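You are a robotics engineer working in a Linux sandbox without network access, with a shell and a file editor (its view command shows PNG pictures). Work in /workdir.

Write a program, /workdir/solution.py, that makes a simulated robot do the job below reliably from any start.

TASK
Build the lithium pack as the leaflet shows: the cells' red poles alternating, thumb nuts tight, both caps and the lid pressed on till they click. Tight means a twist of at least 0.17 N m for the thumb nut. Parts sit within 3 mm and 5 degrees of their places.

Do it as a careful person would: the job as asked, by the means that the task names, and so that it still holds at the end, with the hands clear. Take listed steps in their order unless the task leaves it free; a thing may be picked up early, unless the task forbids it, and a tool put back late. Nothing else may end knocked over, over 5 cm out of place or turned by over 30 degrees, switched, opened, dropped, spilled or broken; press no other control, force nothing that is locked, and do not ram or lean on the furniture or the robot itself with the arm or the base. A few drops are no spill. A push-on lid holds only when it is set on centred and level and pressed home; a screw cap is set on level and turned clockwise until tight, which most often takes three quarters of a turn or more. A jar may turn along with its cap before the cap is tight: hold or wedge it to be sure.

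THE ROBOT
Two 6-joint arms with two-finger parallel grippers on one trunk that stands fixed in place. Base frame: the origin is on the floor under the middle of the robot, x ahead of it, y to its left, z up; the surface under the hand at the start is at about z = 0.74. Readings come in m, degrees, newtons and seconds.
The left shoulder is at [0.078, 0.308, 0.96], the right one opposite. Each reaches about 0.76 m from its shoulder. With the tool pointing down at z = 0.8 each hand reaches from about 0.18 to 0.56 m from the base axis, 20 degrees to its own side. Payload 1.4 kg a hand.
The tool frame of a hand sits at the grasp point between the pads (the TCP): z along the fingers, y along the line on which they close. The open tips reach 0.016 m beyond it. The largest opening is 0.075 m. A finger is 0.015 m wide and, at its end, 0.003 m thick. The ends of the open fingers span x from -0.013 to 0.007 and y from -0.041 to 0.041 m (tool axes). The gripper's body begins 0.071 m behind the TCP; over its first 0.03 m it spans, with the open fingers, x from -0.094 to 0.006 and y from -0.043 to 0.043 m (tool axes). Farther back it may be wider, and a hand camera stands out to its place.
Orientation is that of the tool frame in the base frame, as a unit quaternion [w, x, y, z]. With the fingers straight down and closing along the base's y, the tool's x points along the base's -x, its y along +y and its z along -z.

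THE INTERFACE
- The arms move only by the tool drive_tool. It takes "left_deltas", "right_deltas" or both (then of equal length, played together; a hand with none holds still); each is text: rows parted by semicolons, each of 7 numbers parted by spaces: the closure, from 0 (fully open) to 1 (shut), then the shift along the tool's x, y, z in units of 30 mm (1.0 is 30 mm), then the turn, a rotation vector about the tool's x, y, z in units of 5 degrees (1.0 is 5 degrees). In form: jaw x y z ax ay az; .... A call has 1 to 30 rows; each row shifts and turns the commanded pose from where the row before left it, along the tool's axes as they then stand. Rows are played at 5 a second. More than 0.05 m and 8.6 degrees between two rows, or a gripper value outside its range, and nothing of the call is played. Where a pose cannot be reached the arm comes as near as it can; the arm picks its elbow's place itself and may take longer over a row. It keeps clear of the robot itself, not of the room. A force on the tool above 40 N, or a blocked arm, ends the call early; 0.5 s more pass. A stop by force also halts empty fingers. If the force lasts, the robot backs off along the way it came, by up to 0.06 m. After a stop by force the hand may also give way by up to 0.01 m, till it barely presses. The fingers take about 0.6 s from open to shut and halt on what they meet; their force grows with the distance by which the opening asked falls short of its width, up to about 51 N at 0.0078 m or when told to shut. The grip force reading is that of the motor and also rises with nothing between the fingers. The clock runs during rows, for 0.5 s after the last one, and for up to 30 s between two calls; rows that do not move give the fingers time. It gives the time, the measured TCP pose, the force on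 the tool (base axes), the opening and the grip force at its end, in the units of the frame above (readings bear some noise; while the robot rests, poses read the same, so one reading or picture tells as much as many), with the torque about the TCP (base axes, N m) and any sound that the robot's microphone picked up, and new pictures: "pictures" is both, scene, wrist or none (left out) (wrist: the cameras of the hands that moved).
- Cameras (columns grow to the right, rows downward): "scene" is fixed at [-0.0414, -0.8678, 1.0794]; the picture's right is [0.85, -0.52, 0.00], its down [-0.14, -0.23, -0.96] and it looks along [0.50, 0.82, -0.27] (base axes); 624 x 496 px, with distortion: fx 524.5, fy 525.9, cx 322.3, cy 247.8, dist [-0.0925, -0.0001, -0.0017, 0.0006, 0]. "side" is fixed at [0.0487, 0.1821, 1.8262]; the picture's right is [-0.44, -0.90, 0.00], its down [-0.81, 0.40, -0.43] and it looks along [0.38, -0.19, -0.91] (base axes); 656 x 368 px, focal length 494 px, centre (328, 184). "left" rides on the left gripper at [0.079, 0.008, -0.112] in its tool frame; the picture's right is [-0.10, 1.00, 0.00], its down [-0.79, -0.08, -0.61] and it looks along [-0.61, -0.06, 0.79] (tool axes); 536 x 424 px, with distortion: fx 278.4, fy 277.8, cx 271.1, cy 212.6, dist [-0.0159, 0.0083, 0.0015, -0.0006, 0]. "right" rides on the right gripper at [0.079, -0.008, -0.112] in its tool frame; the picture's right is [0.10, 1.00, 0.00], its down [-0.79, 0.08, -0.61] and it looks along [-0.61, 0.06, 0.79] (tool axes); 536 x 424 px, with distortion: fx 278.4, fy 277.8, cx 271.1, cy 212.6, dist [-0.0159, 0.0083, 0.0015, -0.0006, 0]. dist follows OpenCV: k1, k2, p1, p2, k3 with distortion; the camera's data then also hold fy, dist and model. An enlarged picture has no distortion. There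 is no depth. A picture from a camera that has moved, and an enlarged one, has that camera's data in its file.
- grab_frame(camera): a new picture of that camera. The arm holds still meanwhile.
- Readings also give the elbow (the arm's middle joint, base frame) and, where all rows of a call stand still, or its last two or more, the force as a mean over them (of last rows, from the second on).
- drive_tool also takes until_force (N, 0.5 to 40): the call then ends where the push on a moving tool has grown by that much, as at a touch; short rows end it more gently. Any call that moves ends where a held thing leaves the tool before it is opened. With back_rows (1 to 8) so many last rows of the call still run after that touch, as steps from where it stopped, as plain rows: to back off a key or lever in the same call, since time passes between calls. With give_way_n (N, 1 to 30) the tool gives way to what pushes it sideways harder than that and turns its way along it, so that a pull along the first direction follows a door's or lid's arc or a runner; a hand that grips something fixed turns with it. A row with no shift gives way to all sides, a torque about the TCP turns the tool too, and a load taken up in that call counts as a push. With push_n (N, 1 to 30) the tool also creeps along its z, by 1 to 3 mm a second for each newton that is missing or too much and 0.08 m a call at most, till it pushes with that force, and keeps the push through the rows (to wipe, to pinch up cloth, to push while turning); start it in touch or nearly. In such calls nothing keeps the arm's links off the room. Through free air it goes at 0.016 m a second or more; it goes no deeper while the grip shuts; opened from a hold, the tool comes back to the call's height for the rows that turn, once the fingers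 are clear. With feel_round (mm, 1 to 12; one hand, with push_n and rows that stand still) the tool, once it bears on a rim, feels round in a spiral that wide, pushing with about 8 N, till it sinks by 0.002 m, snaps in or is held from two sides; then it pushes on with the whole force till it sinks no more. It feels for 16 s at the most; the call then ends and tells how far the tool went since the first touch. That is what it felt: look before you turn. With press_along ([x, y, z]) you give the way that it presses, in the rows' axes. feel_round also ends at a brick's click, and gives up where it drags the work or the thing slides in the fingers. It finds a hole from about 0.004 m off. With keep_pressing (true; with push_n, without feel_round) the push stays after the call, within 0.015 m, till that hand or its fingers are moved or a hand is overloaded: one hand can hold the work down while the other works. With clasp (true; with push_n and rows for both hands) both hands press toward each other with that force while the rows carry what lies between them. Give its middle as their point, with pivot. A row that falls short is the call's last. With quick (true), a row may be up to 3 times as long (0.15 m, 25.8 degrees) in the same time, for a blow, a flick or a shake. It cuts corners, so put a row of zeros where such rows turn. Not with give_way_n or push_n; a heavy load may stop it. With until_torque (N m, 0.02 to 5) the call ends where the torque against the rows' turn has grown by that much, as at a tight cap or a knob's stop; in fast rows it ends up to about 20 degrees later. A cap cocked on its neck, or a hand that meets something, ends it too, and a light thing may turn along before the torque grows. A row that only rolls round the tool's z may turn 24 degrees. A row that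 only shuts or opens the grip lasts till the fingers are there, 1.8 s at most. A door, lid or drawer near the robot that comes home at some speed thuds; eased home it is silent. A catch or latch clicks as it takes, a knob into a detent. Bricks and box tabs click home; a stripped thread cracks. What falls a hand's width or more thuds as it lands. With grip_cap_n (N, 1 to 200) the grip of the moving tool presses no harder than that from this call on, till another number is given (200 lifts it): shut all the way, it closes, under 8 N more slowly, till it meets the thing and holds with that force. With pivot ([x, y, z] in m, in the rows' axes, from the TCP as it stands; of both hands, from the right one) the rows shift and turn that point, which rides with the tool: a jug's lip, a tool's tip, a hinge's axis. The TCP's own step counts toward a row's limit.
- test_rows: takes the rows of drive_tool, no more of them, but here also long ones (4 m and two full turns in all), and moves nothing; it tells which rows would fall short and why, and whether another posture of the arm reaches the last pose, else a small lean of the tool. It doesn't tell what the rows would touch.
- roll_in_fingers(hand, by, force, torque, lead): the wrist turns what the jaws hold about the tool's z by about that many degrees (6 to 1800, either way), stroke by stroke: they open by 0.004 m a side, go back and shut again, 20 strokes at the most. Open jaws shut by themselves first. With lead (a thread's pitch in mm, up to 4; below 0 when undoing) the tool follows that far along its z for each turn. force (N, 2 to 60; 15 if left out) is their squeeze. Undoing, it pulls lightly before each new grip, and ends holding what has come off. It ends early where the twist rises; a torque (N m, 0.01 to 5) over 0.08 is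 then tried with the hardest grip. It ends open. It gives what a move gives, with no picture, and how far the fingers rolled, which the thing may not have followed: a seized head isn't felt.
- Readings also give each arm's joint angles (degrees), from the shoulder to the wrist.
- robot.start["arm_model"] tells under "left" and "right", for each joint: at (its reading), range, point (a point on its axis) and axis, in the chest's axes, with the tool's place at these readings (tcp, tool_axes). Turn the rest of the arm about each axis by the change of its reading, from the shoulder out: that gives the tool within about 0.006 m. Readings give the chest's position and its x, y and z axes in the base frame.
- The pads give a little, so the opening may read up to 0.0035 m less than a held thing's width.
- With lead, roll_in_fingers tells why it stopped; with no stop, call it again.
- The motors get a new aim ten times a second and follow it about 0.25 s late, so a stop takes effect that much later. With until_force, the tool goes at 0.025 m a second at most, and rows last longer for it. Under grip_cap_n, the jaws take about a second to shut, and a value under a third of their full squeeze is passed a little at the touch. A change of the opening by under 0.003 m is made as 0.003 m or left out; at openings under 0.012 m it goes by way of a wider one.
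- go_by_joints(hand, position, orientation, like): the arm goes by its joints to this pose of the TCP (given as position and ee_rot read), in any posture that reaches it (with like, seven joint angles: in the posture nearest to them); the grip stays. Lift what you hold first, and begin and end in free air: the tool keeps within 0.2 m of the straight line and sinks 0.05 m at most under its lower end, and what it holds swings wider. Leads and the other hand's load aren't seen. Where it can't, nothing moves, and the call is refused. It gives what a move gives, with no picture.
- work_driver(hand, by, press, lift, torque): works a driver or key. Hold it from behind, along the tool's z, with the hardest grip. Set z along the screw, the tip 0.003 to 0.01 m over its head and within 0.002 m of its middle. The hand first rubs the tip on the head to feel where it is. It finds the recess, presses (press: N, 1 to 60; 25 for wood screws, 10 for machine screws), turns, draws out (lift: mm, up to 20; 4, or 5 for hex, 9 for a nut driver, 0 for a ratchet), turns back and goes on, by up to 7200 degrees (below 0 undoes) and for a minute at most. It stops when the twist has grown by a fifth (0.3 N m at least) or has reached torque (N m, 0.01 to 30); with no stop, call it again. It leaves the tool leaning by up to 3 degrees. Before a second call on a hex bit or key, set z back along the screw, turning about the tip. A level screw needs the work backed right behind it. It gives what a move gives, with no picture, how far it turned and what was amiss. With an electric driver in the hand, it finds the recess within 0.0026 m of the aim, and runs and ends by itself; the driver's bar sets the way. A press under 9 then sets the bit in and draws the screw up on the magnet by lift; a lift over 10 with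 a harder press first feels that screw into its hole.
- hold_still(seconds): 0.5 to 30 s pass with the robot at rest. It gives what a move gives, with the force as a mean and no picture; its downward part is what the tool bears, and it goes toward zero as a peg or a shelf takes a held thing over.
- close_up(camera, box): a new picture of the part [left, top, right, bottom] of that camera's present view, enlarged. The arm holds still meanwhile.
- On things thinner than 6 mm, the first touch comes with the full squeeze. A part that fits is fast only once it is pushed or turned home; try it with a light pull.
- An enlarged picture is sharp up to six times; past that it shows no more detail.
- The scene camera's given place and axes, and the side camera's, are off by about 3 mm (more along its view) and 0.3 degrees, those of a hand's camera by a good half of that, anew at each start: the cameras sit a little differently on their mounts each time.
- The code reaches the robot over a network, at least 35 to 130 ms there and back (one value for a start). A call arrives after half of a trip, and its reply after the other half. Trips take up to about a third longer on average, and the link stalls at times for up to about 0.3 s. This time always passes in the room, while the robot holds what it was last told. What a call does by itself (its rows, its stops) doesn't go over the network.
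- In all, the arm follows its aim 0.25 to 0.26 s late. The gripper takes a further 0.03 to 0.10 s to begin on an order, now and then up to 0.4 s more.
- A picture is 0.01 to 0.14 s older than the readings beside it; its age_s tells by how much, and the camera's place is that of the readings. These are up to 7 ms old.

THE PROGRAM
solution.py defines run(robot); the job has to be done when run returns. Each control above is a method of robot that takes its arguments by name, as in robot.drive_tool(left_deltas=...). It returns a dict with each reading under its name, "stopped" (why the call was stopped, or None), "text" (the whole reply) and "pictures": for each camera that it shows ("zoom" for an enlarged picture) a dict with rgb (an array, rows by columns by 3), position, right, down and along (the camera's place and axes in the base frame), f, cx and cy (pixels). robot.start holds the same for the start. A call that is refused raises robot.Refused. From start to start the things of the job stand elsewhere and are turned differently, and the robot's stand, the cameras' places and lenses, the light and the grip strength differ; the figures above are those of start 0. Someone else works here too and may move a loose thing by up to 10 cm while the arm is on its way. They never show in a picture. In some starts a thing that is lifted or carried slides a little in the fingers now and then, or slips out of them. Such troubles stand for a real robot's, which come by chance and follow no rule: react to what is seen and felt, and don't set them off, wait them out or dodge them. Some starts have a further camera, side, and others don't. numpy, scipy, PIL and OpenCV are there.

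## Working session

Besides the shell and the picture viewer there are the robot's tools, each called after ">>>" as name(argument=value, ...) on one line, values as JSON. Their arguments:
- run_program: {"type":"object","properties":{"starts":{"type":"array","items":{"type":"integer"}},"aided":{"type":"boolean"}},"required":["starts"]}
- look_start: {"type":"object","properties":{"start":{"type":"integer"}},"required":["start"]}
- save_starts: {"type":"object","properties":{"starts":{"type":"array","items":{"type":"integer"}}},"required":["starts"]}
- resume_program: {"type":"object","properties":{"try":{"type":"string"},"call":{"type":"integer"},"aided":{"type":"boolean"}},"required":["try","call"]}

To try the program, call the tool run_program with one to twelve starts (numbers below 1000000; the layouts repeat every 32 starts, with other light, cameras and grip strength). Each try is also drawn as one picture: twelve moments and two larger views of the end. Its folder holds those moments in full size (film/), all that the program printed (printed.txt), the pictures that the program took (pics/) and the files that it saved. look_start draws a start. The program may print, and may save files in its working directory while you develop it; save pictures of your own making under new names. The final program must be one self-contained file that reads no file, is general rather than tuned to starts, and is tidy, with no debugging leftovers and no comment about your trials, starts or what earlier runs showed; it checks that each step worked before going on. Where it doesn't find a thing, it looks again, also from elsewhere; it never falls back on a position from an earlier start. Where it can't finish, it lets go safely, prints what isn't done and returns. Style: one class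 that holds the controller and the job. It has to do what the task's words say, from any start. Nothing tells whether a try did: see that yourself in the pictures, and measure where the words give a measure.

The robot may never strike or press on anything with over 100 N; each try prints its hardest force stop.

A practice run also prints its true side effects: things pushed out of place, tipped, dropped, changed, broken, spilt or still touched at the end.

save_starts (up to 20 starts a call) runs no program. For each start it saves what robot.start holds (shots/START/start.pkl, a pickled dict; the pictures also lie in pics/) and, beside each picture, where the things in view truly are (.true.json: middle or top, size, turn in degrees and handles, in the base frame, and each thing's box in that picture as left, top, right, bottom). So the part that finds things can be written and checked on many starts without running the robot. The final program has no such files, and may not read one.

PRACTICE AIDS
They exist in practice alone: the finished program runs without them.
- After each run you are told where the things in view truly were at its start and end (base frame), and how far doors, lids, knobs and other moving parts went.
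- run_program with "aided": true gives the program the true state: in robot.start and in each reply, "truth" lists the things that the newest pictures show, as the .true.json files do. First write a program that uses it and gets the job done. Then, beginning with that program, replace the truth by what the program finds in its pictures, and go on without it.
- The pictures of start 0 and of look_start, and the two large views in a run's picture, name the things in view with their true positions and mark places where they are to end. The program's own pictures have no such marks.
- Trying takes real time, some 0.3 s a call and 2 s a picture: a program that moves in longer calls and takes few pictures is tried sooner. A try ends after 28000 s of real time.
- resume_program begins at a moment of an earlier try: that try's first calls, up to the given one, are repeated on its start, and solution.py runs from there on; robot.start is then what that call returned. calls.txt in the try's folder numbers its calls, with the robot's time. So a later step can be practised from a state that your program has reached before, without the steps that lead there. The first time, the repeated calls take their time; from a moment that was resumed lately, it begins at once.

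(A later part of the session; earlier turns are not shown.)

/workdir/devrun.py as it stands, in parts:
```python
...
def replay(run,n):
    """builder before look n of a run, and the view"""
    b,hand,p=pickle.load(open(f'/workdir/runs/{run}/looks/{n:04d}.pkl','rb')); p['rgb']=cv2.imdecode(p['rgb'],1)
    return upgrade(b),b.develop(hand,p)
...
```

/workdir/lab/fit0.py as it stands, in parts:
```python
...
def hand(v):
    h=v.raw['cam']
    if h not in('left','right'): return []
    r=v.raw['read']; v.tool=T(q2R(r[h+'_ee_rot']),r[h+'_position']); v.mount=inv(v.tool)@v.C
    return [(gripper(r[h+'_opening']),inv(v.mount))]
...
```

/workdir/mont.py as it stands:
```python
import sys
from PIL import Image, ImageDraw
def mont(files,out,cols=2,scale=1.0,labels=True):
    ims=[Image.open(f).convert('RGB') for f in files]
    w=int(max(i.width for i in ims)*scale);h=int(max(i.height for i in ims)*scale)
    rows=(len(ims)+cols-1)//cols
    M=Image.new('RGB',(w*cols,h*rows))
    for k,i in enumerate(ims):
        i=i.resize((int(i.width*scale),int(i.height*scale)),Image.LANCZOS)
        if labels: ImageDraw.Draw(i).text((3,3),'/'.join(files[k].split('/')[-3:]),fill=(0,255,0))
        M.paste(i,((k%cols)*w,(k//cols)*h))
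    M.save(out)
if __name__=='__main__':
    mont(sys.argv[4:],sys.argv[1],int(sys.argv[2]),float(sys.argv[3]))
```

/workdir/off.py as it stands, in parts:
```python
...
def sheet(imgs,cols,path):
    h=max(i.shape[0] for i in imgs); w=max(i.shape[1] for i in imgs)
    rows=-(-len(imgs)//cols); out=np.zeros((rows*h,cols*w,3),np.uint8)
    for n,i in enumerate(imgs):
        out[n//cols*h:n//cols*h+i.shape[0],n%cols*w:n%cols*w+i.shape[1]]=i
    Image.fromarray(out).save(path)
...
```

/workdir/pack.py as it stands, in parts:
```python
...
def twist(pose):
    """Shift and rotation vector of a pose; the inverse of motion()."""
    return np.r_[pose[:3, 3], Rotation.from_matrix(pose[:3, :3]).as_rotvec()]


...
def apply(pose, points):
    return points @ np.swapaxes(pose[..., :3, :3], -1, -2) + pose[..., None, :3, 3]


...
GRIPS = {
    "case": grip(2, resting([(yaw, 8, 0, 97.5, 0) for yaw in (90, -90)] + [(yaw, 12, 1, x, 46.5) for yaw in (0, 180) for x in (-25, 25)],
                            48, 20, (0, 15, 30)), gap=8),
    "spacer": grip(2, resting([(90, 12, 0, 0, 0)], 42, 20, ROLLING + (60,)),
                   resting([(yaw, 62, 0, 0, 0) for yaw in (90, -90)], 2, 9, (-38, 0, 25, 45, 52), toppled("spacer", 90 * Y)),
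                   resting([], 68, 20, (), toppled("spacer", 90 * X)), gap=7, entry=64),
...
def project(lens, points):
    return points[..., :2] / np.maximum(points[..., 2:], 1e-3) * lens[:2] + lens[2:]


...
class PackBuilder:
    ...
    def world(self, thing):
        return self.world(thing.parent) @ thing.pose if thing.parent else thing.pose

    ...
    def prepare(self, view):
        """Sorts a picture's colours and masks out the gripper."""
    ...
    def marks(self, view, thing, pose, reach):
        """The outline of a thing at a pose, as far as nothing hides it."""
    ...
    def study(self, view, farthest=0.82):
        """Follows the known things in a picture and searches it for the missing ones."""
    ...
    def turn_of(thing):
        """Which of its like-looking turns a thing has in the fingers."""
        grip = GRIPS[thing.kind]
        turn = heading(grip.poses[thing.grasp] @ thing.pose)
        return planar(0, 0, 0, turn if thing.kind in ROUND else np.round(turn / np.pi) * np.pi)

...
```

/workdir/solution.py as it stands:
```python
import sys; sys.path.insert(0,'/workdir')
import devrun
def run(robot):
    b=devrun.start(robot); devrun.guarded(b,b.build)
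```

```bash
cd /workdir; cp pack.py solution.py; python3 ev.py 041_start{128,133,135,142,152,153,156,157,158,159} 2>&1 | cut -c1-170 | head -90
```

```text
== 041_start128
261 [take l cell 5 t60] slide [-3.8, -0.0, -1.5, -0.0, -0.4, 0.1]
318 [take r bar 10 t0] things have moved round the bar
383 [insert r bar 12 t0] bar [-1.4 2.3 9. ] tilt 0.4 RIM
== 041_start133
142 [take r spacer 7 t10] slide [-0.4, 0.1, -2.5, 0.1, -0.1, 0.2]
394 [take r bar 12 t0] things have moved round the bar
673 [insert r nut 13 t0] nut [ 1.1 -1. 6.5] tilt 0.2 RIM
766 [insert r nut 15 t0] nut [ 1.1 -0.2 7.1] tilt 0.7 RIM
878 [insert r nut 16 t0] nut [ 0.6 -0.8 6.6] tilt 0.5 RIM
1008 [insert r nut 18 t0] nut [ 0.5 -1. 7.2] tilt 1.0 RIM
== 041_start135
496 [insert r nut 14 t0] slide [3.8, -1.0, -0.9, -3.1, -14.5, 0.8]
521 [insert r nut 14 t0] nut [ 2. -1.3 10.6] tilt 0.4 RIM
523 [insert r nut 14 t0] slide [2.6, -2.3, 1.4, -2.2, -13.5, 0.6]
547 [insert r nut 14 t0] the right hand does not line up with the case
551 [set_down r nut 14 t0] slide [-2.3, 0.2, 1.7, 0.6, 2.4, 0.0]
736 [insert r nut 17 t0] nut [-2.2 1.7 7.3] tilt 0.7 RIM
== 041_start142
108 [take l spacer 7 t0] slide [-1.5, -0.1, -2.3, 0.1, -0.2, 0.1]
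553 [insert r nut 13 t0] nut [0. 0.3 6.5] tilt 0.1 RIM
== 041_start152
199 [insert l cell 4 t20] slide [1.6, -0.0, 4.3, -0.0, -1.2, 0.1]
673 [insert l nut 15 t0] nut [-0.3 -1.7 7.6] tilt 0.8 RIM
784 [insert l nut 16 t0] nut [-1. 0.5 7.3] tilt 0.4 RIM
959 [insert r red cap 19 t0] red cap [ 1.8 -2.3 10.5] tilt 1.1 RIM
994 [insert r black cap 20 t-20] black cap [-0.4 -2.2 8.9] tilt 1.3 RIM
== 041_start153
370 [take r bar 12 t0] slide [-0.3, 0.1, 3.2, 0.0, -0.0, -0.1]
521 [insert r nut 13 t0] nut [-0.2 -1.7 7.2] tilt 0.5 RIM
791 [insert r nut 14 t0] nut [ 1.8 -2.5 8.5] tilt 1.1 RIM
898 [insert r nut 18 t0] nut [ 1.4 -2.8 8.3] tilt 0.9 RIM
966 [take r red cap 19 t0] slide [-0.5, -0.0, -3.9, 0.0, -0.0, 0.0]
975 [insert r red cap 19 t0] red cap [-0. -2.9 10.1] tilt 0.3 RIM
== 041_start156
110 [set_down l bar 10 t0] slide [-2.4, 0.0, 1.6, 0.6, -1.2, 0.8]
152 [take l case 0 t0] None ["left hand out of reach, approached as far as the arm can: row 15 (row 15: the arm would meet the robot'
154 [take l case 0 t0] None ["left hand out of reach, approached as far as the arm can: row 1 (row 1: the arm would meet the robot's  + + + +
277 [insert l cell 2 t0] slide [1.3, -0.1, 5.1, 0.1, 0.4, 0.2]
681 [insert l nut 14 t0] nut [-1.9 1.4 7.9] tilt 0.8 RIM
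916 [set_down r lid 6 t0] slide [-0.1, -0.1, 5.3, -0.4, -0.9, 0.1]
1059 [take r lid 6 t20] slide [2.2, -0.1, 4.1, -0.3, -0.8, 0.3]
== 041_start157
164 [take l spacer 8 t45] slide [0.3, -0.1, 2.8, 0.0, 0.6, -0.2]
400 [take r cell 5 t60] stopped in row 12 (right hand): the arm was blocked []
400 [take r cell 5 t60] stopped in row 12 (right hand): the arm was blocked; the commanded pose is now the measured one
665 [insert r nut 15 t0] slide [2.3, -0.1, 1.4, 0.4, -12.1, 0.3]
671 [insert r nut 15 t0] slide [3.0, -0.7, -2.2, -0.5, -3.3, 0.0]
676 [insert r nut 15 t0] nut [0.1 0.7 5.8] tilt 0.5 RIM
688 [insert r nut 15 t0] slide [3.0, 0.4, 1.5, 3.2, -13.4, 0.1]
692 [insert r nut 15 t0] slide [5.5, -1.1, -4.8, -1.1, -3.6, 0.1]
692 [insert r nut 15 t0] the right hand does not line up with the case
793 [insert r nut 16 t0] nut [-1.6 2.7 6.4] tilt 0.7 RIM
1157 [insert r black cap 20 t0] black cap [-0.6 2. 9.5] tilt 0.6 RIM
== 041_start158
360 [insert r cell 5 t20] slide [1.0, -0.1, 3.2, -0.0, -0.7, 0.1]
385 [insert r bar 10 t0] slide [-1.3, -0.4, 8.0, -1.3, 1.5, -0.3]
441 [insert r bar 12 t10] bar [-0.5 2.9 8.6] tilt 0.7 RIM
755 [take r nut 18 t0] slide [0.7, -0.1, -2.8, 0.0, 0.3, -0.0]
979 [insert r lid 6 t10] lid [-2. 3.3 10.2] tilt 0.9 RIM
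== 041_start159
133 [take l cell 2 t20] stopped in row 7 (left hand): the held thing left the tool []
133 [take l cell 2 t20] stopped in row 7 (left hand): the held thing left the tool; the commanded pose is now the measured one
156 [insert l cell 5 t20] slide [1.1, 0.2, 2.2, -0.0, -1.6, -0.2]
184 [insert l cell 3 t10] slide [2.1, 0.2, 4.7, 0.0, -0.7, -0.2]
608 [set_down r nut 17 t-20] stopped in row 4 (right hand): the held thing left the tool []
608 [set_down r nut 17 t-20] stopped in row 4 (right hand): the held thing left the tool; the commanded pose is now the measured one
923 [insert r red cap 19 t0] red cap [ 1.6 -1.8 9.4] tilt 0.6 RIM
968 [take r lid 6 t52] stopped in row 1 (right hand): the force on the tool passed its limit at 40 N (the readings are from after the
968 [take r lid 6 t52] stopped in row 1 (right hand): the force on the tool passed its limit at 40 N (the readings are from after the stop); the commanded pose is now the
973 [take r lid 6 t40] the lid is not where it should be +
1014 [take r lid 6 t40] stopped in row 1 (right hand): the force on the tool passed its limit at 40 N (the readings are from after the
1014 [take r lid 6 t40] stopped in row 1 (right hand): the force on the tool passed its limit at 40 N (the readings are from after the stop); the commanded pose is now th
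1038 [set_down r lid 6 t60] slide [4.5, -1.1, 1.9, 1.3, -1.0, 1.1]
1062 [insert r lid 6 t20] slide [-0.3, 0.5, 4.6, -0.4, -1.3, -0.4]
1066 [insert r lid 6 t20] slide [3.3, 0.3, 11.5, -0.5, -6.7, -0.0]
```

```bash
cd /workdir && python3 ev.py 041_start154 041_start155 2>&1 | cut -c1-170 | awk 'NR<45'; cat lg.sh; cat top.py | head -30
```

```text
== 041_start154
142 [take l spacer 8 t10] slide [0.4, -0.0, 2.4, 0.1, 0.2, -0.1]
383 [take r bar 10 t10] slide [-0.9, 0.0, -2.7, -0.0, 0.5, -0.0]
730 [fasten l nut at (25, 25) tNone] the left arm does not reach
730 [fasten l nut at (25, 25) tNone] INSPECT nut at (25, 25) [2.7 5.7 3.4 0. ] False False
754 [insert r nut 14 t0] nut [0.7 0.4 4.8] tilt 0.2 RIM
756 [insert r nut 14 t0] slide [-16.3, 1.3, 14.5, 4.8, 29.8, -3.4]
778 [fasten r nut at (25, 25) tNone] the nut is not where it should be
778 [fasten r nut at (25, 25) tNone] INSPECT nut at (25, 25) [-1. 1. 0.7 0. ] False False
782 [take r nut 14 t0] the nut is not where it should be
782 [take r nut 14 t0] INSPECT nut at (25, 25) [-1. 1. 0.7 0. ] False False
786 [take r nut 14 t0] the nut is not where it should be
== 041_start155
126 [fasten l spacer at (0, 0) tNone] INSPECT spacer at (0, 0) [-2.5 0.8 60.6 2.4] True False +
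147 [fasten l spacer at (0, 0) tNone] the spacer is not where it should be
147 [fasten l spacer at (0, 0) tNone] INSPECT spacer at (0, 0) [-2.7 0.9 60.3 0. ] True False
152 [take l spacer 8 t0] the spacer is not where it should be
152 [take l spacer 8 t0] INSPECT spacer at (0, 0) [-2.8 0.9 60.2 0. ] True False
157 [take r spacer 8 t20] the spacer is not where it should be
179 [take l spacer 8 t0] slide [-3.5, -0.2, 0.9, -0.3, 6.0, 1.0]
208 [fasten l spacer at (0, 0) tNone] INSPECT spacer at (0, 0) [-2.9 9.1 37.7 0.4] False False
213 [take l spacer 8 t0] the spacer is not where it should be +
258 [take r spacer 8 t0] the spacer is not where it should be
281 [take l spacer 8 t20] the left arm fell short
284 [take l spacer 8 t0] the left arm fell short
297 [take r spacer 8 t20] the fingers missed the spacer
#!/bin/sh
# lg.sh run from to
grep -v "travel\|SNAP\|^ *File\|^    [a-z~]\|^ *[~^]" /workdir/runs/$1/log.txt | sed 's/  */ /g; s/| missed \[\]//; s/glide miss/g/; s/ cpu [0-9.]* seen//; s/ skew \[0. 0. 0.\]//; s/ spot None//' | awk -v a=${2:-0} -v b=${3:-99999} '($1+0>0){n=$1+0} n>=a && n<=b' | cut -c1-${4:-170}
"""top view of states: top.py RUN:n ..."""
from off import *
import devrun
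COL={'case':(40,40,40),'rack':(120,70,30),'cell':(40,90,220),'lid':(30,140,80),'spacer':(200,180,30),'bar':(230,110,20),'nut':(160,140,20),'red cap':(220,20,20),'black cap':(0,0,0)}
def state(spec):
    run,n=spec.split(':'); ns=sorted(int(f[6:-4]) for f in os.listdir(f'runs/{run}') if f.startswith('state_'))
    n=min(ns,key=lambda h:abs(h-int(n))); return devrun.upgrade(pickle.load(open(f'runs/{run}/state_{n}.pkl','rb'))),n
def draw(b,title='',extra=()):
    im=np.full((480,860,3),245,np.uint8); f=lambda p:np.int32(np.c_[430-p[:,1]*650,520-p[:,0]*650]*16)
    cv2.polylines(im,[f(np.array([[b.table[i,0],b.table[j,1]] for i,j in((0,0),(0,1),(1,1),(1,0))]))],True,(200,200,200),1,16,4)
    cv2.polylines(im,[f(np.array([[.165,-.45],[.165,.45]]))],False,(0,0,0),2,16,4)
    for h in b.hands:
        for r in(.485,.6): cv2.circle(im,tuple(f(h.base[None])[0]),int(r*650*16),(220,200,200),1,16,4)
    for kind,pose,name in [(t.kind,b.world(t),t.name.split()[-1]) for t in b.others()]+list(extra):
        for s in SOLIDS[kind]: cv2.polylines(im,[cv2.convexHull(f(apply(pose,s.corners)))],True,(220,0,0) if PAINTS[s.paint]=='red' else COL[kind],1,16,4)
        cv2.putText(im,name,tuple(f(pose[None,:3,3])[0]//16+[6,-6]),0,0.4,(200,0,200),1)
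    cv2.putText(im,title,(5,15),0,0.5,(0,0,0),1); return im
if __name__=='__main__':
    ims=[]
    for spec in sys.argv[1:]:
        b,n=state(spec); ims.append(draw(b,f'{spec} ({n})'))
    sheet(ims,2,'tmp/a.png')
```

```bash
cd /workdir && ./lg.sh 041_start154 700 800 190
```

```text
 701 1112.2 g [-0.1 0.1 -2.4] [-0.2 0.2 0. ] F [-1.2 2.4 -0.9] z 163.4
 702 1112.2 look left nut16 nut14 nut13 bar11 bar10 spacer8 spacer7 lid6 cell5 cell4 cell3 cell2 rack1 case0  
 702 1112.2 INSPECT nut at (25, -25) [-0.2 0.3 -0.3 0.3] True True
 702 1112.2 fill nut at (25, 25)
 702 1112.2 take [left nut 14 tilt 0 g1 cost 9.5]
 703 1113.7 jaws 31.5 -> 31.0 0.0
 705 1119.3 look left nut14 nut13 bar11 cell5 cell4 cell3 case0  
 705 1119.3 line_up left nut 14 0.0015
 706 1120.7 g [ 0.7 -0.6 0.8] [ 0.1 -0.1 0.2] F [-0.5 0. 2.1] z 46.8
 707 1120.7 look left nut14 cell5 cell4 case0  
 708 1122.1 g [ 2.1 -0.7 0.5] [ 0.1 -0.2 0.2] F [-0.7 -0.2 1.2] z 31.5
 708 1122.1 line_up left nut 14 0.0012
 709 1122.9 g [ 0.8 1.9 -0.7] [ 0.1 0.3 -0.5] F [ 0.5 -0.7 2. ] z 30.3
 710 1123.7 g [-0.4 0.9 -1.2] [ 0.1 0.3 -0.1] F [-2. 2.2 1.5] z 29.8
 711 1123.7 look left nut14 cell5 case0  
 712 1124.8 g [-1.5 0.7 -1. ] [ 0.4 -0.1 0.1] F [-1.9 3.1 0.4] z 30.0
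 713 1125.5 g [ 0.1 -0.5 -0. ] [-0.1 -0.1 -0. ] F [ 0.7 0.9 -1.2] z 31.0
 714 1125.5 look left nut14 cell5 case0  
 715 1126.9 jaws 0.0 -> 20.5 54.0
 715 1126.9 lift left 0.021
 716 1128.0 g [-1.2 -0.4 -0.6] [ 0.4 -0.1 -0. ] F [ 0.6 -0.4 -1.6] z 19.9
 717 1128.0 look left nut14 nut13 bar11 cell5 cell4 case0  in hand [ 0.2 0. 0.5 -0. 0.2 0. ]
 717 1128.0 insert [left nut 14 tilt 0 g1 cost 9.5] nut at (25, 25)
 720 1136.5 look left blackcap20 nut17 nut16 nut15 nut14 nut13 bar12 bar11 bar10 cell5 cell4 cell3 cell2 rack1 case0  in hand [ 0.2 0.1 0.3 -0. 0.1 0. ]
 720 1136.5 line_up left case 0+nut 14 0.0006 
 721 1138.1 g [-0. 0.6 -0.7] [-0.3 -0.1 0. ] F [ 0.6 -0.5 -1.2] z 125.4
 722 1138.9 g [ 0.3 -0.7 -1.2] [ 0.1 -0. -0.1] F [ 1.5 -1.5 0.7] z 124.9
 723 1139.6 g [ 0.2 -0.5 -1.3] [0. 0. 0.1] F [ 2. -2.1 0.7] z 124.8
 724 1139.6 look left blackcap20 nut17 nut16 nut15 nut14 nut13 bar12 bar11 bar10 cell5 cell4 cell3 cell2 rack1 case0  in hand [ 0.2 0.1 0.4 -0. 0.1 0. ]
 725 1141.8 g [ 0.3 -0.1 6.6] [ 0.4 -0.1 0.1] F [ 4. -3.9 3. ] z 114.7
 725 1141.8 LANDED nut [0. 0.3 2.6] tilt 0.4 in
 726 1142.6 g [ 0.2 -0.1 5.3] [ 0.4 -0.1 0.1] F [-4.8 5.3 0.4] z 114.4
 726 1142.6 fasten left nut at (25, 25)
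 727 1145.1 swing -52 Mz 0.08 nut [ 25.9 25.6 113.9]
 727 1145.1 release left case 0
 727 1145.1 bear left 0
 729 1146.8 jaws 31.5 -> 31.4 0.0
 730 1151.0 swing 103 Mz -0.07 nut [ 28.5 30.2 115.4]
 730 1151.0 line_up left nut 14 0.0015
 730 1151.0 TROUBLE the left arm does not reach
 730 1151.0 recover
 730 1151.0 search 
 730 1151.0 fill nut at (25, 25)
 730 1151.0 INSPECT nut at (25, 25) [2.7 5.7 3.4 0. ] False False
 730 1151.0 take [right nut 14 tilt 0 g1 cost 0.0]
 732 1157.9 jaws 31.5 -> 31.0 0.0
 734 1162.8 look right nut17 nut16 nut15 nut14 nut13 bar12 bar11 cell5 cell4 cell3 cell2 case0 | missed ['bar 10'] 
 734 1162.8 line_up right nut 14 0.0015
 735 1164.2 g [-1.4 1.1 -1.4] [-0.2 0.2 -0. ] F [3. 1.9 0.6] z 162.1
 736 1165.0 g [-1.3 1.1 -1.1] [-0.2 0.2 -0.1] F [-1.8 -1.3 -0.5] z 162.4
 737 1165.8 g [-0.9 1.3 -0. ] [-0.1 0.1 -0.2] F [-5.7 -4.2 -1.7] z 163.5
 738 1166.6 g [-0.2 1.2 -1.1] [ 0.1 -0.1 -0.2] F [-1.2 -0.3 -1.4] z 162.4
 739 1166.6 look right nut17 nut16 nut15 nut14 nut13 bar12 bar11 cell4 cell3 cell2 case0 | missed ['bar 10'] 
 740 1168.0 g [0.3 0.2 1.1] [ 0.2 -0.2 -0.2] F [1.5 1. 0. ] z 149.5
 740 1168.0 line_up right nut 14 0.0012
 741 1168.0 look right nut17 nut16 nut14 nut13 bar12 bar11 spacer7 cell4 cell3 cell2 case0 | missed ['bar 10'] 
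 742 1169.5 jaws 0.0 -> 20.2 53.9
 742 1169.5 lift right 0.021
 743 1170.6 g [ -1.2 -0.2 -18.7] [-0.3 0.8 -0.1] F [-8.5 -7.2 -9.2] z 118.3
 744 1170.6 look right nut17 nut16 nut14 nut13 bar12 bar11 cell4 cell3 cell2 case0 | missed ['bar 10'] in hand [ 0.3 0. 1.3 -0. 0.2 -0. ]
 744 1170.6 insert [right nut 14 tilt 0 g1 cost 0.0] nut at (25, 25)
 746 1172.1 look right nut18 nut17 nut16 nut15 nut14 bar12 bar11 spacer7 cell5 cell4 cell3 cell2 case0 | missed ['bar 10'] in hand [ 0.2 -0. 1.3 0. 0.1 -0. ]
 746 1172.1 line_up right case 0+nut 14 0.0006 
 746 1172.1 anchor right
 748 1174.4 g [-0.3 1.9 1.1] [-0.2 0. -0.2] F [-0.6 -1. 0.3] z 127.1
 749 1175.1 g [-1.3 0. -3.3] [-0.1 0.4 0.1] F [ 2. 1.6 -0.7] z 122.8
 750 1176.0 g [0.6 1.1 0.1] [ 0.1 -0.1 0.1] F [5. 6.3 0.1] z 126.2
 751 1176.8 g [-0.6 0.1 -1.3] [-0. 0.1 0.1] F [1.7 2.2 0.3] z 124.7
 752 1177.6 g [-0.7 0. -1.3] [-0. 0.1 0.1] F [ 1.1 0.8 -0.2] z 124.7
 753 1177.6 look right nut18 nut17 nut16 nut15 nut14 nut13 bar12 bar11 spacer7 cell5 cell4 cell3 cell2 case0 | missed ['bar 10'] in hand [ 0.2 0.1 1.2 -0. 0. 0. ]
 754 1179.7 g [ 0.1 -0.8 8.8] [ 0. -0.2 -0.5] F [1.8 1.9 3. ] z 116.8
 754 1179.7 LANDED nut [0.7 0.4 4.8] tilt 0.2 RIM
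 754 1179.7 touch nut 14 -0.002735
 755 1180.8 g [ 2.6 -0.2 0.6] [ 0.2 -0.1 -0.5] F [ 0.3 0.5 -1.1] z 130.9
 756 1180.8 look right nut18 nut17 nut16 nut15 nut14 nut13 bar12 bar11 spacer7 cell5 cell4 cell3 cell2 case0 | missed ['bar 10'] in hand [-16.3 1.3 14.5 4.8 29.8 -3.4]
 756 1180.8 line_up right case 0+nut 14 0.0006 
 757 1183.1 g [-3.1 -2.9 -0.8] [0. 0.7 0.1] F [-2. -1.1 -0.8] z 125.2
 758 1183.8 g [-2.2 -1.8 -0.3] [-0. 0.3 0.1] F [ 0. 0.9 -0.6] z 125.7
 759 1184.6 g [ 0.1 -0.8 0.5] [ 0. -0.2 0.1] F [ 0.5 1.1 -0.7] z 126.6
 760 1185.4 g [ 0.5 -0.5 0.5] [ 0. -0.3 0.1] F [-0.1 0.1 0.4] z 126.6
 761 1186.2 g [-0.2 -0.8 -0.4] [-0.1 0. -0. ] F [-1.7 -1.1 -0.4] z 125.6
 762 1186.2 look right nut18 nut16 nut15 nut14 nut13 bar11 bar10 cell4 cell3 cell2 rack1 case0  in hand [-15.8 0.5 14.2 2.3 28.8 -2.7]
 763 1187.5 g [-0.1 0.5 -1.3] [-0.3 0.1 0.1] F [-0.3 0.1 -1. ] z 124.7
 764 1187.5 look right nut18 nut16 nut15 nut14 nut13 bar11 bar10 cell4 cell3 cell2 rack1 case0  in hand [-15.7 0.2 14.3 1.4 28.2 -2.4]
 765 1188.7 g [-0.8 -0.6 -0.8] [-0.3 0.1 0.1] F [-0.2 0. -1.3] z 125.2
 766 1189.7 g [0.2 0.3 0.5] [-0.1 0. -0. ] F [4.6 1.3 0.1] z 126.6
 767 1189.7 look right nut18 nut16 nut15 nut14 nut13 bar11 bar10 cell4 cell3 cell2 rack1 case0  in hand [-15.8 0. 14.7 0.6 27.8 -2.2]
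 768 1191.0 g [0.3 0.3 0.6] [-0.1 -0.3 -0.1] F [ 1.6 0.4 -0.5] z 126.7
 769 1191.0 look right nut18 nut16 nut15 nut14 nut13 bar11 bar10 cell4 cell3 cell2 rack1 case0  in hand [-15.9 0. 15. 0.4 27.8 -2.1]
 770 1193.1 g [1.1 1.6 3.6] [ 0. -0.7 -0.1] F [ 0.6 -0.1 -0.2] z 111.7
 770 1193.1 LANDED nut [-2.3 0.2 -0.4] tilt 0.7 in
 771 1193.9 g [1.5 1.5 1.8] [ 0.2 -0.7 0.1] F [ 2.1 0.9 -0.5] z 110.9
 771 1193.9 fasten right nut at (25, 25)
 772 1198.6 swing -140 Mz 0.02 nut [ 24.5 25.7 112.8]
 772 1198.6 release right case 0
 772 1198.6 bear right 0
 774 1200.1 jaws 31.5 -> 31.0 0.0
 776 1208.9 swing 219 Mz -0.04 nut [ 24.8 25.5 112.7]
 776 1208.9 line_up right nut 14 0.0015
 777 1208.9 look right nut17 nut16 nut15 bar12 bar11 spacer9 spacer8 spacer7 cell5 cell4 cell3 cell2 case0 | missed ['bar 10', 'nut 14'] 
 778 1208.9 look right nut17 nut16 nut15 bar12 bar11 spacer9 spacer8 spacer7 cell5 cell4 cell3 cell2 case0 | missed ['bar 10', 'nut 14'] 
 778 1208.9 TROUBLE the nut is not where it should be
 778 1208.9 recover
 778 1208.9 search 
 778 1208.9 fill nut at (25, 25)
 778 1208.9 INSPECT nut at (25, 25) [-1. 1. 0.7 0. ] False False
 778 1208.9 take [right nut 14 tilt 0 g1 cost 1.0]
 779 1210.7 jaws 31.5 -> 31.0 0.0
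 781 1213.5 look right nut18 nut17 nut16 bar12 bar11 spacer7 cell5 cell4 cell3 cell2 rack1 case0 | missed ['bar 10', 'nut 14'] 
 782 1213.5 look right nut18 nut17 nut16 bar12 bar11 spacer7 cell5 cell4 cell3 cell2 rack1 case0 | missed ['bar 10', 'nut 14'] 
 782 1213.5 TROUBLE the nut is not where it should be
 782 1213.5 recover
 782 1213.5 search 
 782 1213.5 fill nut at (25, 25)
 782 1213.5 INSPECT nut at (25, 25) [-1. 1. 0.7 0. ] False False
 782 1213.5 take [right nut 14 tilt 0 g1 cost 3.1]
 783 1215.4 jaws 31.5 -> 31.0 0.0
 785 1219.4 look right blackcap20 nut18 nut17 nut16 nut15 nut13 bar12 bar11 spacer8 spacer7 cell5 cell4 cell3 cell2 rack1 case0 | missed ['bar 10', 'nut 14'] 
 786 1219.4 look right blackcap20 nut18 nut17 nut16 nut15 nut13 bar12 bar11 spacer8 spacer7 cell5 cell4 cell3 cell2 rack1 case0 | missed ['bar 10', 'nut 14'] 
 786 1219.4 forget nut 14
 786 1219.4 TROUBLE the nut is not where it should be
 786 1219.4 recover
 786 1219.4 search nut 14
 786 1219.4 look_at 
 788 1226.3 jaws 75.0 -> 74.9 0.1
 790 1226.3 forget nut 14
 790 1226.3 look right nut18 nut17 nut16 nut15 nut13 bar12 bar11 spacer8 spacer7 cell5 cell4 cell3 cell2 rack1 case0 nut14 | missed ['bar 10'] 
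 790 1226.3 fill nut at (25, 25)
 790 1226.3 bring_case
 790 1226.3 dislodge nut at (25, 25)
 790 1226.3 forget nut 14
 790 1226.3 forget nut 18
 790 1226.3 search nut 13+nut 14+nut 15+nut 16+nut 17+nut 18
 790 1226.3 look_at 
 792 1232.2 jaws 75.0 -> 74.9 0.0
 794 1232.2 forget nut 14
 795 1232.2 forget nut 18
 795 1232.2 look right nut17 nut16 nut13 bar12 bar11 spacer7 cell5 cell4 cell3 cell2 rack1 case0 nut14 nut18 | missed ['bar 10'] 
 795 1232.2 shove [left nut 14 cost 2.9]
 797 1242.7 jaws 0.0 -> 0.0 37.1
 799 1247.7 look left redcap19 nut14 | missed ['bar 10'] 
 800 1249.6 g [1.4 0.5 2.4] [-0.1 -0. 0. ] F [-5. 0.3 0.8] z 23.1
 800 1249.6 forget nut 14
```

```bash
cd /workdir && ./lg.sh 041_start155 100 160 190
```

```text
 100 164.2 g [ 1.2 -0.1 2.3] [-0.1 -0.3 -0.1] F [ 7.9 -0.4 0.4] z 94.2
 101 164.2 look left spacer9 spacer8 rack1  
 102 165.5 g [ 0.6 -0.3 0.1] [-0.1 -0.2 -0.1] F [-4.5 0.3 1. ] z 66.0
 102 165.5 line_up left spacer 8 0.0012
 103 165.5 look left spacer9 spacer8 rack1  
 104 166.7 jaws 0.0 -> 11.1 55.6
 104 166.7 lift left 0.032
 105 168.1 g [-1.8 0.3 -7.1] [-0.2 0.2 -0. ] F [ 3.6 -0.2 -0.8] z 33.8
 106 168.1 look left spacer9 spacer8 rack1  in hand [ 0.7 0.1 -0.6 -0.1 0.1 0.1]
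 106 168.1 insert [left spacer 8 tilt 0 g1 cost 0.0] spacer at (0, 0)
 108 174.3 look left nut16 nut15 bar11 spacer8 spacer7 lid6 case0  in hand [ 0.8 0.2 -0.7 -0.1 0.1 0. ]
 108 174.3 line_up left case 0+spacer 8 0.0006 
 109 175.6 g [ 2. -0.4 0.8] [-0.3 -0. -0.2] F [ 0.6 -0.3 0.8] z 75.8
 110 176.4 g [ 0. 0.2 -0.4] [ 0.3 -0.1 0.1] F [-3.6 3.6 0.3] z 74.6
 111 176.4 look left nut16 nut15 bar11 spacer8 spacer7 lid6 case0  in hand [ 0.8 0.2 -0.7 -0.1 0.1 0. ]
 112 177.4 g [ 0.3 0.4 -0.6] [ 0.2 -0.1 0.1] F [-2.4 2.7 0.6] z 74.4
 113 177.4 look left nut16 nut15 bar11 spacer8 spacer7 lid6 case0  in hand [ 0.8 0.2 -0.7 -0.1 0.1 0. ]
 114 178.4 g [-0.1 -0.7 -0.3] [0.1 0.1 0.1] F [-0.4 1.1 0. ] z 74.7
 115 179.2 g [-0.1 -0.7 -0.3] [0.1 0.1 0.1] F [ 0.1 -0.4 1.1] z 74.7
 116 180.0 g [-1.4 0.8 -3. ] [0.1 0.1 0. ] F [ 1.6 -2.4 -1.3] z 72.0
 117 180.8 g [-1.6 0.9 -1.9] [0.1 0.1 0. ] F [ 0.8 -0.8 -2.7] z 73.1
 118 181.6 g [-0.2 -0.9 1.1] [-0.1 -0. 0. ] F [-1.5 1.9 -1.2] z 76.1
 119 181.6 look left nut16 nut15 bar11 spacer8 spacer7 lid6 case0  in hand [ 0.8 0.2 -0.7 -0.1 0.1 -0. ]
 120 183.6 g [ 2.1 -3.2 10.7] [-0.6 -0.2 0.1] F [-0.3 0.6 4.3] z 64.7
 120 183.6 LANDED spacer [-3.2 2.1 59.7] tilt 0.7 in
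 121 185.4 g [ 3.6 -2.7 59.6] [-2. 0.1 -0. ] F [-2.2 1.2 27.2] z 61.6
 121 185.4 fasten left spacer at (0, 0)
 121 185.4 bear left -3
 122 186.4 release left case 0
 122 186.4 bear left 0
 124 189.9 jaws 26.0 -> 26.1 0.0
 124 189.9 withdraw left spacer 8
 125 191.4 g [ 0.3 -0.8 -3. ] [0.2 0.1 0. ] F [ 5.4 -6.5 0.4] z 151.2
 126 191.4 look left nut16 nut15 bar11 bar10 spacer8 spacer7 lid6 case0  
 126 191.4 INSPECT spacer at (0, 0) [-2.5 0.8 60.6 2.4] True False
 126 191.4 fill spacer at (0, 0)
 126 191.4 INSPECT spacer at (0, 0) [-2.5 0.8 60.6 2.4] True False
 126 191.4 take [left spacer 8 tilt 0 g1 cost 0.0]
 127 192.5 jaws 26.0 -> 26.1 0.1
 129 193.5 look left nut16 nut15 nut13 bar11 bar10 spacer8 spacer7 lid6 case0  
 129 193.5 line_up left spacer 8 0.0015
 130 194.8 g [ 1.6 -1.8 4.7] [-0.6 -0.1 -0.1] F [0. 0.1 1.8] z 154.3
 131 195.5 g [-0.7 0.5 -0.3] [-0.1 -0.1 -0.1] F [-0.3 0. 1.7] z 149.3
 132 195.5 look left nut16 nut15 bar11 bar10 spacer8 spacer7 lid6 case0  
 133 196.6 g [-0.6 1.1 -0.5] [ 0.1 -0. -0.1] F [-1.8 0.6 -0.3] z 149.1
 134 196.6 look left nut16 nut15 bar11 bar10 spacer8 spacer7 lid6 case0  
 135 197.7 g [ 1.5 -1.4 -0.1] [-0.1 -0.2 0.2] F [-1.4 1.1 -0.5] z 149.5
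 136 198.4 g [ 1.4 -1.1 -0.8] [-0. -0.1 0.2] F [-0.8 0.8 0.1] z 148.8
 137 199.2 g [ 0.8 -0.5 -0.7] [ 0.2 0. -0.1] F [-1. 0.5 0.1] z 148.8
 138 199.2 look left nut16 nut15 bar11 bar10 spacer8 spacer7 lid6 case0  
 139 200.7 g [-0.2 0.3 1.8] [ 0.2 0. -0.2] F [ 1.5 -1. 0.1] z 125.3
 139 200.7 line_up left spacer 8 0.0012
 140 200.7 look left nut16 nut15 bar11 spacer8 spacer7 lid6 case0  
 141 201.9 jaws 0.0 -> 11.1 56.1
 141 201.9 fasten left spacer at (0, 0)
 141 201.9 bear left -3
 142 202.9 release left case 0
 142 202.9 bear left 0
 144 204.8 jaws 26.0 -> 26.1 0.1
 144 204.8 withdraw left spacer 8
 145 206.2 g [ 0.2 -0.6 -3.6] [ 0.3 0.2 -0. ] F [ 0. 1.2 -0.6] z 153.3
 146 206.2 look left nut16 nut15 bar11 bar10 spacer7 lid6 case0 | missed ['spacer 8'] 
 147 206.2 look left nut16 nut15 bar11 bar10 spacer7 lid6 case0 | missed ['spacer 8'] 
 147 206.2 TROUBLE the spacer is not where it should be
 147 206.2 recover
 147 206.2 search 
 147 206.2 fill spacer at (0, 0)
 147 206.2 INSPECT spacer at (0, 0) [-2.7 0.9 60.3 0. ] True False
 147 206.2 take [left spacer 8 tilt 0 g1 cost 0.0]
 148 207.6 jaws 26.0 -> 26.1 0.1
 151 215.0 look left nut16 nut15 bar10 spacer7 cell5 cell3 cell2 case0 | missed ['spacer 8'] 
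 152 215.0 look left nut16 nut15 bar10 spacer7 cell5 cell3 cell2 case0 | missed ['spacer 8'] 
 152 215.0 TROUBLE the spacer is not where it should be
 152 215.0 recover
 152 215.0 search 
 152 215.0 fill spacer at (0, 0)
 152 215.0 INSPECT spacer at (0, 0) [-2.8 0.9 60.2 0. ] True False
 152 215.0 take [right spacer 8 tilt 20 g3 cost 1.9]
 154 221.5 jaws 26.0 -> 26.0 0.1
 156 226.5 look right spacer7 cell5 cell3 cell2 rack1 case0 | missed ['spacer 8'] 
 157 226.5 look right spacer9 spacer7 cell5 cell3 cell2 rack1 case0 | missed ['spacer 8'] 
 157 226.5 forget spacer 8
 157 226.5 TROUBLE the spacer is not where it should be
 157 226.5 recover
 157 226.5 search spacer 8
 157 226.5 look_at 
 159 231.5 jaws 75.0 -> 75.0 0.1
```

```bash
cd /workdir && python3 mont.py tmp/a.png 4 0.52 runs/041_start154/ov/{0720,0724,0734,0741,0744,0746,0753,0756,0762,0769,0777,0785}.jpg; python3 top.py 041_start154:730 >/dev/null; mv tmp/a.png tmp/b.png;  python3 mont.py tmp/a.png 4 0.52 runs/041_start154/ov/{0720,0724,0734,0741,0744,0746,0753,0756,0762,0769,0777,0785}.jpg
```

```text
(no output)
```

View /workdir/tmp/a.png

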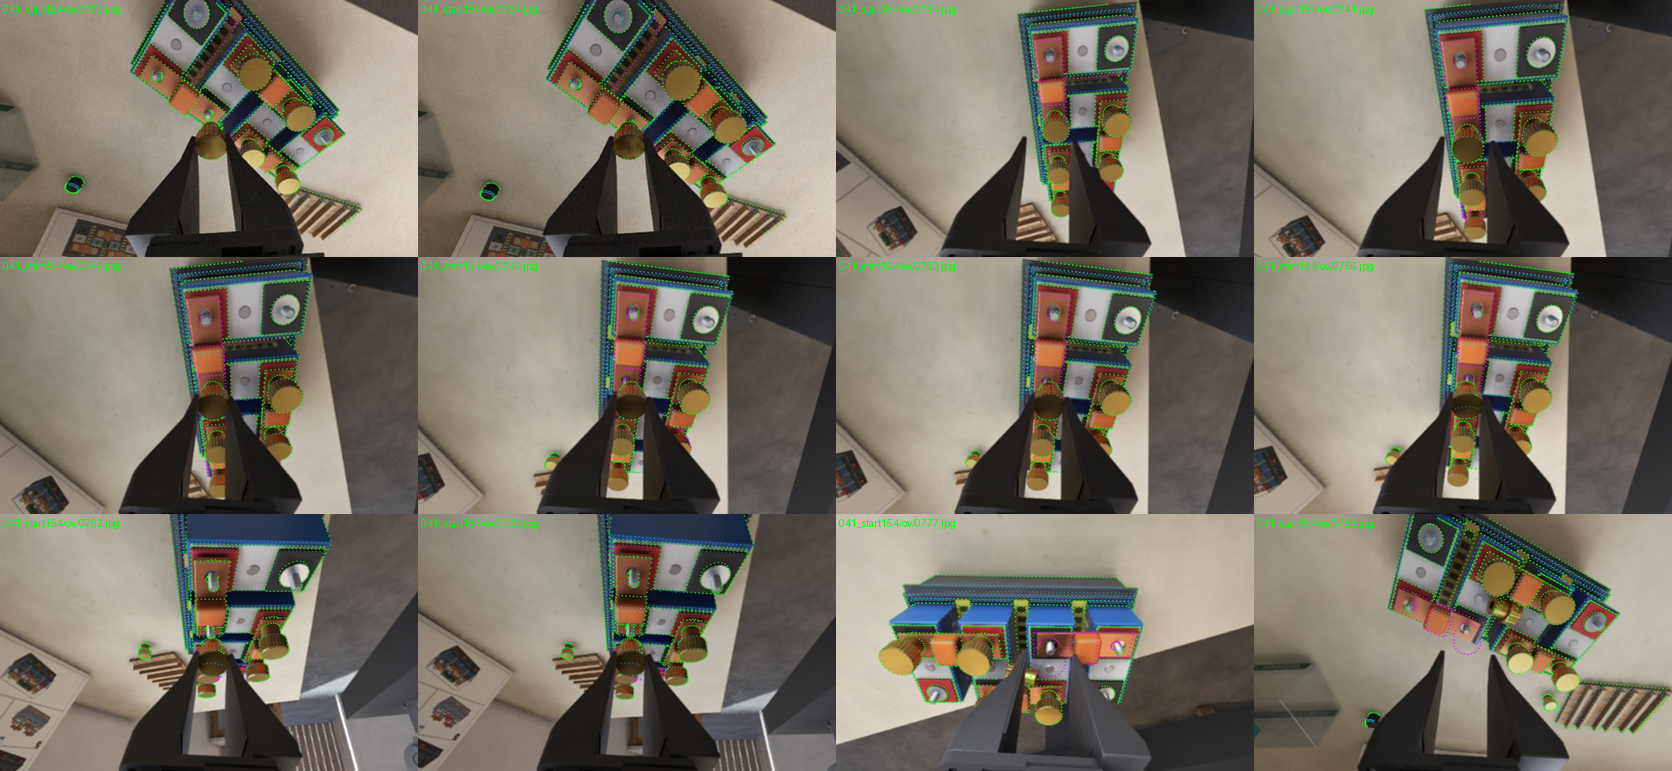

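```bash
cd /workdir && cat > t99.py <<'E'
"""held nut crops: raw, prior, posterior"""
from off import *
from devrun import *
def crop(b,v,t,S=5,draw=True):
    pose=inv(v.hand.camera)@b.world(t); c=np.array([272,180]); h=42
    img=cv2.resize(np.clip(v.rgb[c[1]-h:c[1]+h,c[0]-h:c[0]+h]*1.6,0,255).astype(np.uint8),None,fx=S/2*1.3,fy=S/2*1.3,interpolation=cv2.INTER_CUBIC); s=S/2*1.3
    m=b.marks(v,t,pose,1) if draw else None
    if m is not None:
        px=(project(v.lens,apply(pose,m.points))+0.5-(c-h))*s-0.5
        for (x,y),sh in zip(px,m.sharp): cv2.circle(img,(int(x*16),int(y*16)),14,(0,255,0) if sh else (0,200,255),-1,16,4)
    return img
if __name__=='__main__':
    ims=[]
    for spec in sys.argv[1:]:
        run,n=spec.split(':'); b,v=replay(run,int(n)); t=v.hand.held; b.prepare(v)
        ims+=[crop(b,v,t,draw=False),crop(b,v,t)]; cv2.putText(ims[-2],spec[9:],(3,14),0,0.5,(255,255,0),1)
        b.study(v); ims.append(crop(b,v,t))
        print(spec,twist(t.pose@inv(b.turn_of(t))@GRIPS[t.kind].poses[t.grasp])/U)
    sheet(ims,6,'tmp/a.png')
E
./lg.sh 041_start135 485 552 150 | grep -v " g \[" | sed 's/look right.*in hand/look/'; ./lg.sh 041_start157 655 695 250 | grep -v " g \[" | sed 's/look right.*in hand/look/'
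```

```text
 485 718.6 look right nut17 nut15 nut14 lid6  
 485 718.6 line_up right nut 14 0.0015
 488 720.7 look right nut17 nut15 nut14 lid6  
 489 721.9 line_up right nut 14 0.0012
 490 721.9 look right nut17 nut15 nut14  
 491 723.1 jaws 0.0 -> 20.1 54.9
 491 723.1 lift right 0.021
 493 724.3 look [-0.5 0. 0.3 -0. 0.2 0. ]
 493 724.3 insert [right nut 14 tilt 0 g1 cost 0.0] nut at (-25, 25)
 496 732.6 look [ 3.8 -1. -0.9 -3.1 -14.5 0.8]
 496 732.6 line_up right case 0+nut 14 0.0006 
 502 737.4 look [ 3.8 -1. -0.9 -3.4 -14.3 0.8]
 508 741.8 look [ 3.8 -1.1 -0.9 -3.5 -14.2 0.8]
 514 746.2 look [ 3.9 -1. -1. -3.3 -14.2 0.8]
 520 750.6 look [ 3.9 -1. -1. -3.3 -14.2 0.8]
 521 752.6 LANDED nut [ 2. -1.3 10.6] tilt 0.4 RIM
 521 752.6 touch nut 14 0.003067
 523 753.8 look [ 2.6 -2.3 1.4 -2.2 -13.5 0.6]
 523 753.8 line_up right case 0+nut 14 0.0006 
 529 758.1 look [ 2.5 -2.1 1.4 -1.3 -12.8 0.5]
 535 762.5 look [ 2.3 -1.7 1.4 0.3 -12.1 0.3]
 541 766.8 look [ 2.2 -1.3 1.4 1.4 -11.8 0.2]
 547 771.1 look [ 2. -1. 1.4 2. -11.4 0.1]
 547 771.1 TROUBLE the right hand does not line up with the case
 547 771.1 recover
 547 771.1 empty right
 548 772.5 set_down [right nut 14 tilt 0 g1 cost 6.4 spot [0.476, -0.083]] True
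 551 781.1 look [-2.3 0.2 1.7 0.6 2.4 0. ]
 657 970.6 look [-0.1 -0. 0.8 0. 0. 0. ]
 657 970.6 line_up right case 0+nut 15 0.0006 
 663 975.3 look [-0.1 -0. 0.8 0. 0. 0. ]
 665 976.5 look [ 2.3 -0.1 1.4 0.4 -12.1 0.3]
 671 981.4 look [ 3. -0.7 -2.2 -0.5 -3.3 0. ]
 675 984.4 look [ 2.9 -0.9 -2.3 -1.6 -3.6 0.1]
 676 986.5 LANDED nut [0.1 0.7 5.8] tilt 0.5 RIM
 676 986.5 touch nut 15 -0.00166
 678 987.7 look [ 3.1 -1.3 -2.7 -3. -2.6 0.1]
 678 987.7 line_up right case 0+nut 15 0.0006 
 681 989.9 look [ 3.2 -1.2 -2.7 -2.8 -3.2 0.1]
 685 992.9 look [ 3. -1.3 -2.5 -3.2 -2.8 0.1]
 688 995.1 look [ 3. 0.4 1.5 3.2 -13.4 0.1]
 692 998.3 look [ 5.5 -1.1 -4.8 -1.1 -3.6 0.1]
 692 998.3 TROUBLE the right hand does not line up with the case
 692 998.3 recover
 692 998.3 empty right
 693 999.7 set_down [right nut 15 tilt 0 g1 cost 6.6 spot [0.571, -0.204]] True
 695 1004.1 look [ 4.5 -1.2 -3.7 -1.5 -1.9 0. ]
```

```bash
cd /workdir && python3 t99.py 041_start154:753 041_start154:756 041_start135:493 041_start135:496 041_start135:520 041_start135:551 041_start157:663 041_start157:665 041_start157:671 041_start157:688; grep -n '"nut"' src/30_shapes.py; sed -n '/^def find_edges/,/^def [a-z_]*(/p' src/40_picture.py
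```

```text
041_start154:753 [ 0.2  0.1  1.2 -0.   0.   0. ]
041_start154:756 [-16.3   1.3  14.5   4.8  29.8  -3.4]
041_start135:493 [-0.5  0.   0.3 -0.   0.2  0. ]
041_start135:496 [  3.8  -1.   -0.9  -3.1 -14.5   0.8]
041_start135:520 [  3.9  -1.   -1.   -3.3 -14.2   0.8]
041_start135:551 [-2.3  0.2  1.7  0.6  2.4  0. ]
041_start157:663 [-0.1 -0.   0.8  0.   0.   0. ]
041_start157:665 [  2.3  -0.1   1.4   0.4 -12.1   0.3]
041_start157:671 [ 3.  -0.7 -2.2 -0.5 -3.3  0. ]
041_start157:688 [  3.    0.4   1.5   3.2 -13.4   0.1]
115:    "nut": [drum(15, 1, 13, "yellow"), drum(21.5, 13, 24, "yellow")],
123:         "nut": ("yellow", (0, 0, 16), 11), "red cap": ("red", (0, 0, 12), 11), "black cap": ("dark", (0, 0, 12), 11),
135:    "nut": [(20, 20, 0, 24, 0, 0)],
143:ROUND = ("nut", "red cap", "black cap")
def find_edges(view, marks, pose, reach):
    """Where the picture's edge lies along each normal (pixels), and whether one was found.

    The paints choose the edge, and the steepest change of colour near it gives its exact place."""
    pixels, normals = project(view.lens, apply(pose, marks.points))[:, None], marks.normals[:, None]
    step = max(1, reach / 8)
    half = int(np.ceil(reach / step))
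    profile = pick(view.shades, pixels + np.arange(-half - 4, half + 5)[:, None] * step * normals)[0]
    profile = profile[:, np.arange(2 * half + 1)[:, None] + np.rint(SIDES).astype(int) + 4]
    likeness = LIKENESS[profile, marks.paints[:, None]]
    inner = np.maximum(marks.paints[:, 3], marks.paints[:, 4])[:, None, None]
    likeness = np.where(marks.paints[:, None] == 0, (likeness + 1 - LIKENESS[profile, inner]) / 2, likeness)
    merit = (likeness[..., :4] @ NEARNESS) * (likeness[..., 4:] @ NEARNESS[::-1]) * (1 - np.linspace(-0.5, 0.5, 2 * half + 1)**2)
    chosen = marks.sharp & (merit.max(1) > 0.25)
    found, shift = chosen | (reach < 4), chosen * (merit.argmax(1) - half) * step
    fine = np.arange(-4, 4.1, 0.5)
    line = pixels + (shift[:, None] + fine * step)[..., None] * normals
    colours = sum(cv2.remap(view.rgb, (line + side * normals[..., ::-1] * [1, -1]).astype(np.float32), None,
                            cv2.INTER_LINEAR, borderMode=cv2.BORDER_REPLICATE) for side in (-1.5, -0.5, 0.5, 1.5)) / 4
    slope, fine = norm(colours[:, 2:] - colours[:, :-2], axis=2), fine[1:-1]
    row, peak = np.arange(len(slope)), (slope * np.exp(-fine**2 / 12))[:, 1:-1].argmax(1) + 1
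    for _ in range(2):
        peak = np.clip(peak + np.sign(slope[row, peak + 1] - slope[row, peak - 1]).astype(int)
                       * (slope[row, peak] < np.maximum(slope[row, peak + 1], slope[row, peak - 1])), 1, len(fine) - 2)
    before, top, after = slope[row, peak - 1], slope[row, peak], slope[row, peak + 1]
    found &= (top >= before) & (top >= after) & (top > np.where(marks.sharp, 9, 4))
    shift = shift + step * (fine[peak] + 0.25 * (before - after) / np.minimum(before - 2 * top + after, -1e-6))
    return shift + (pixels * normals).sum((1, 2)), found


def agreement(view, points, poses, blocked):
```

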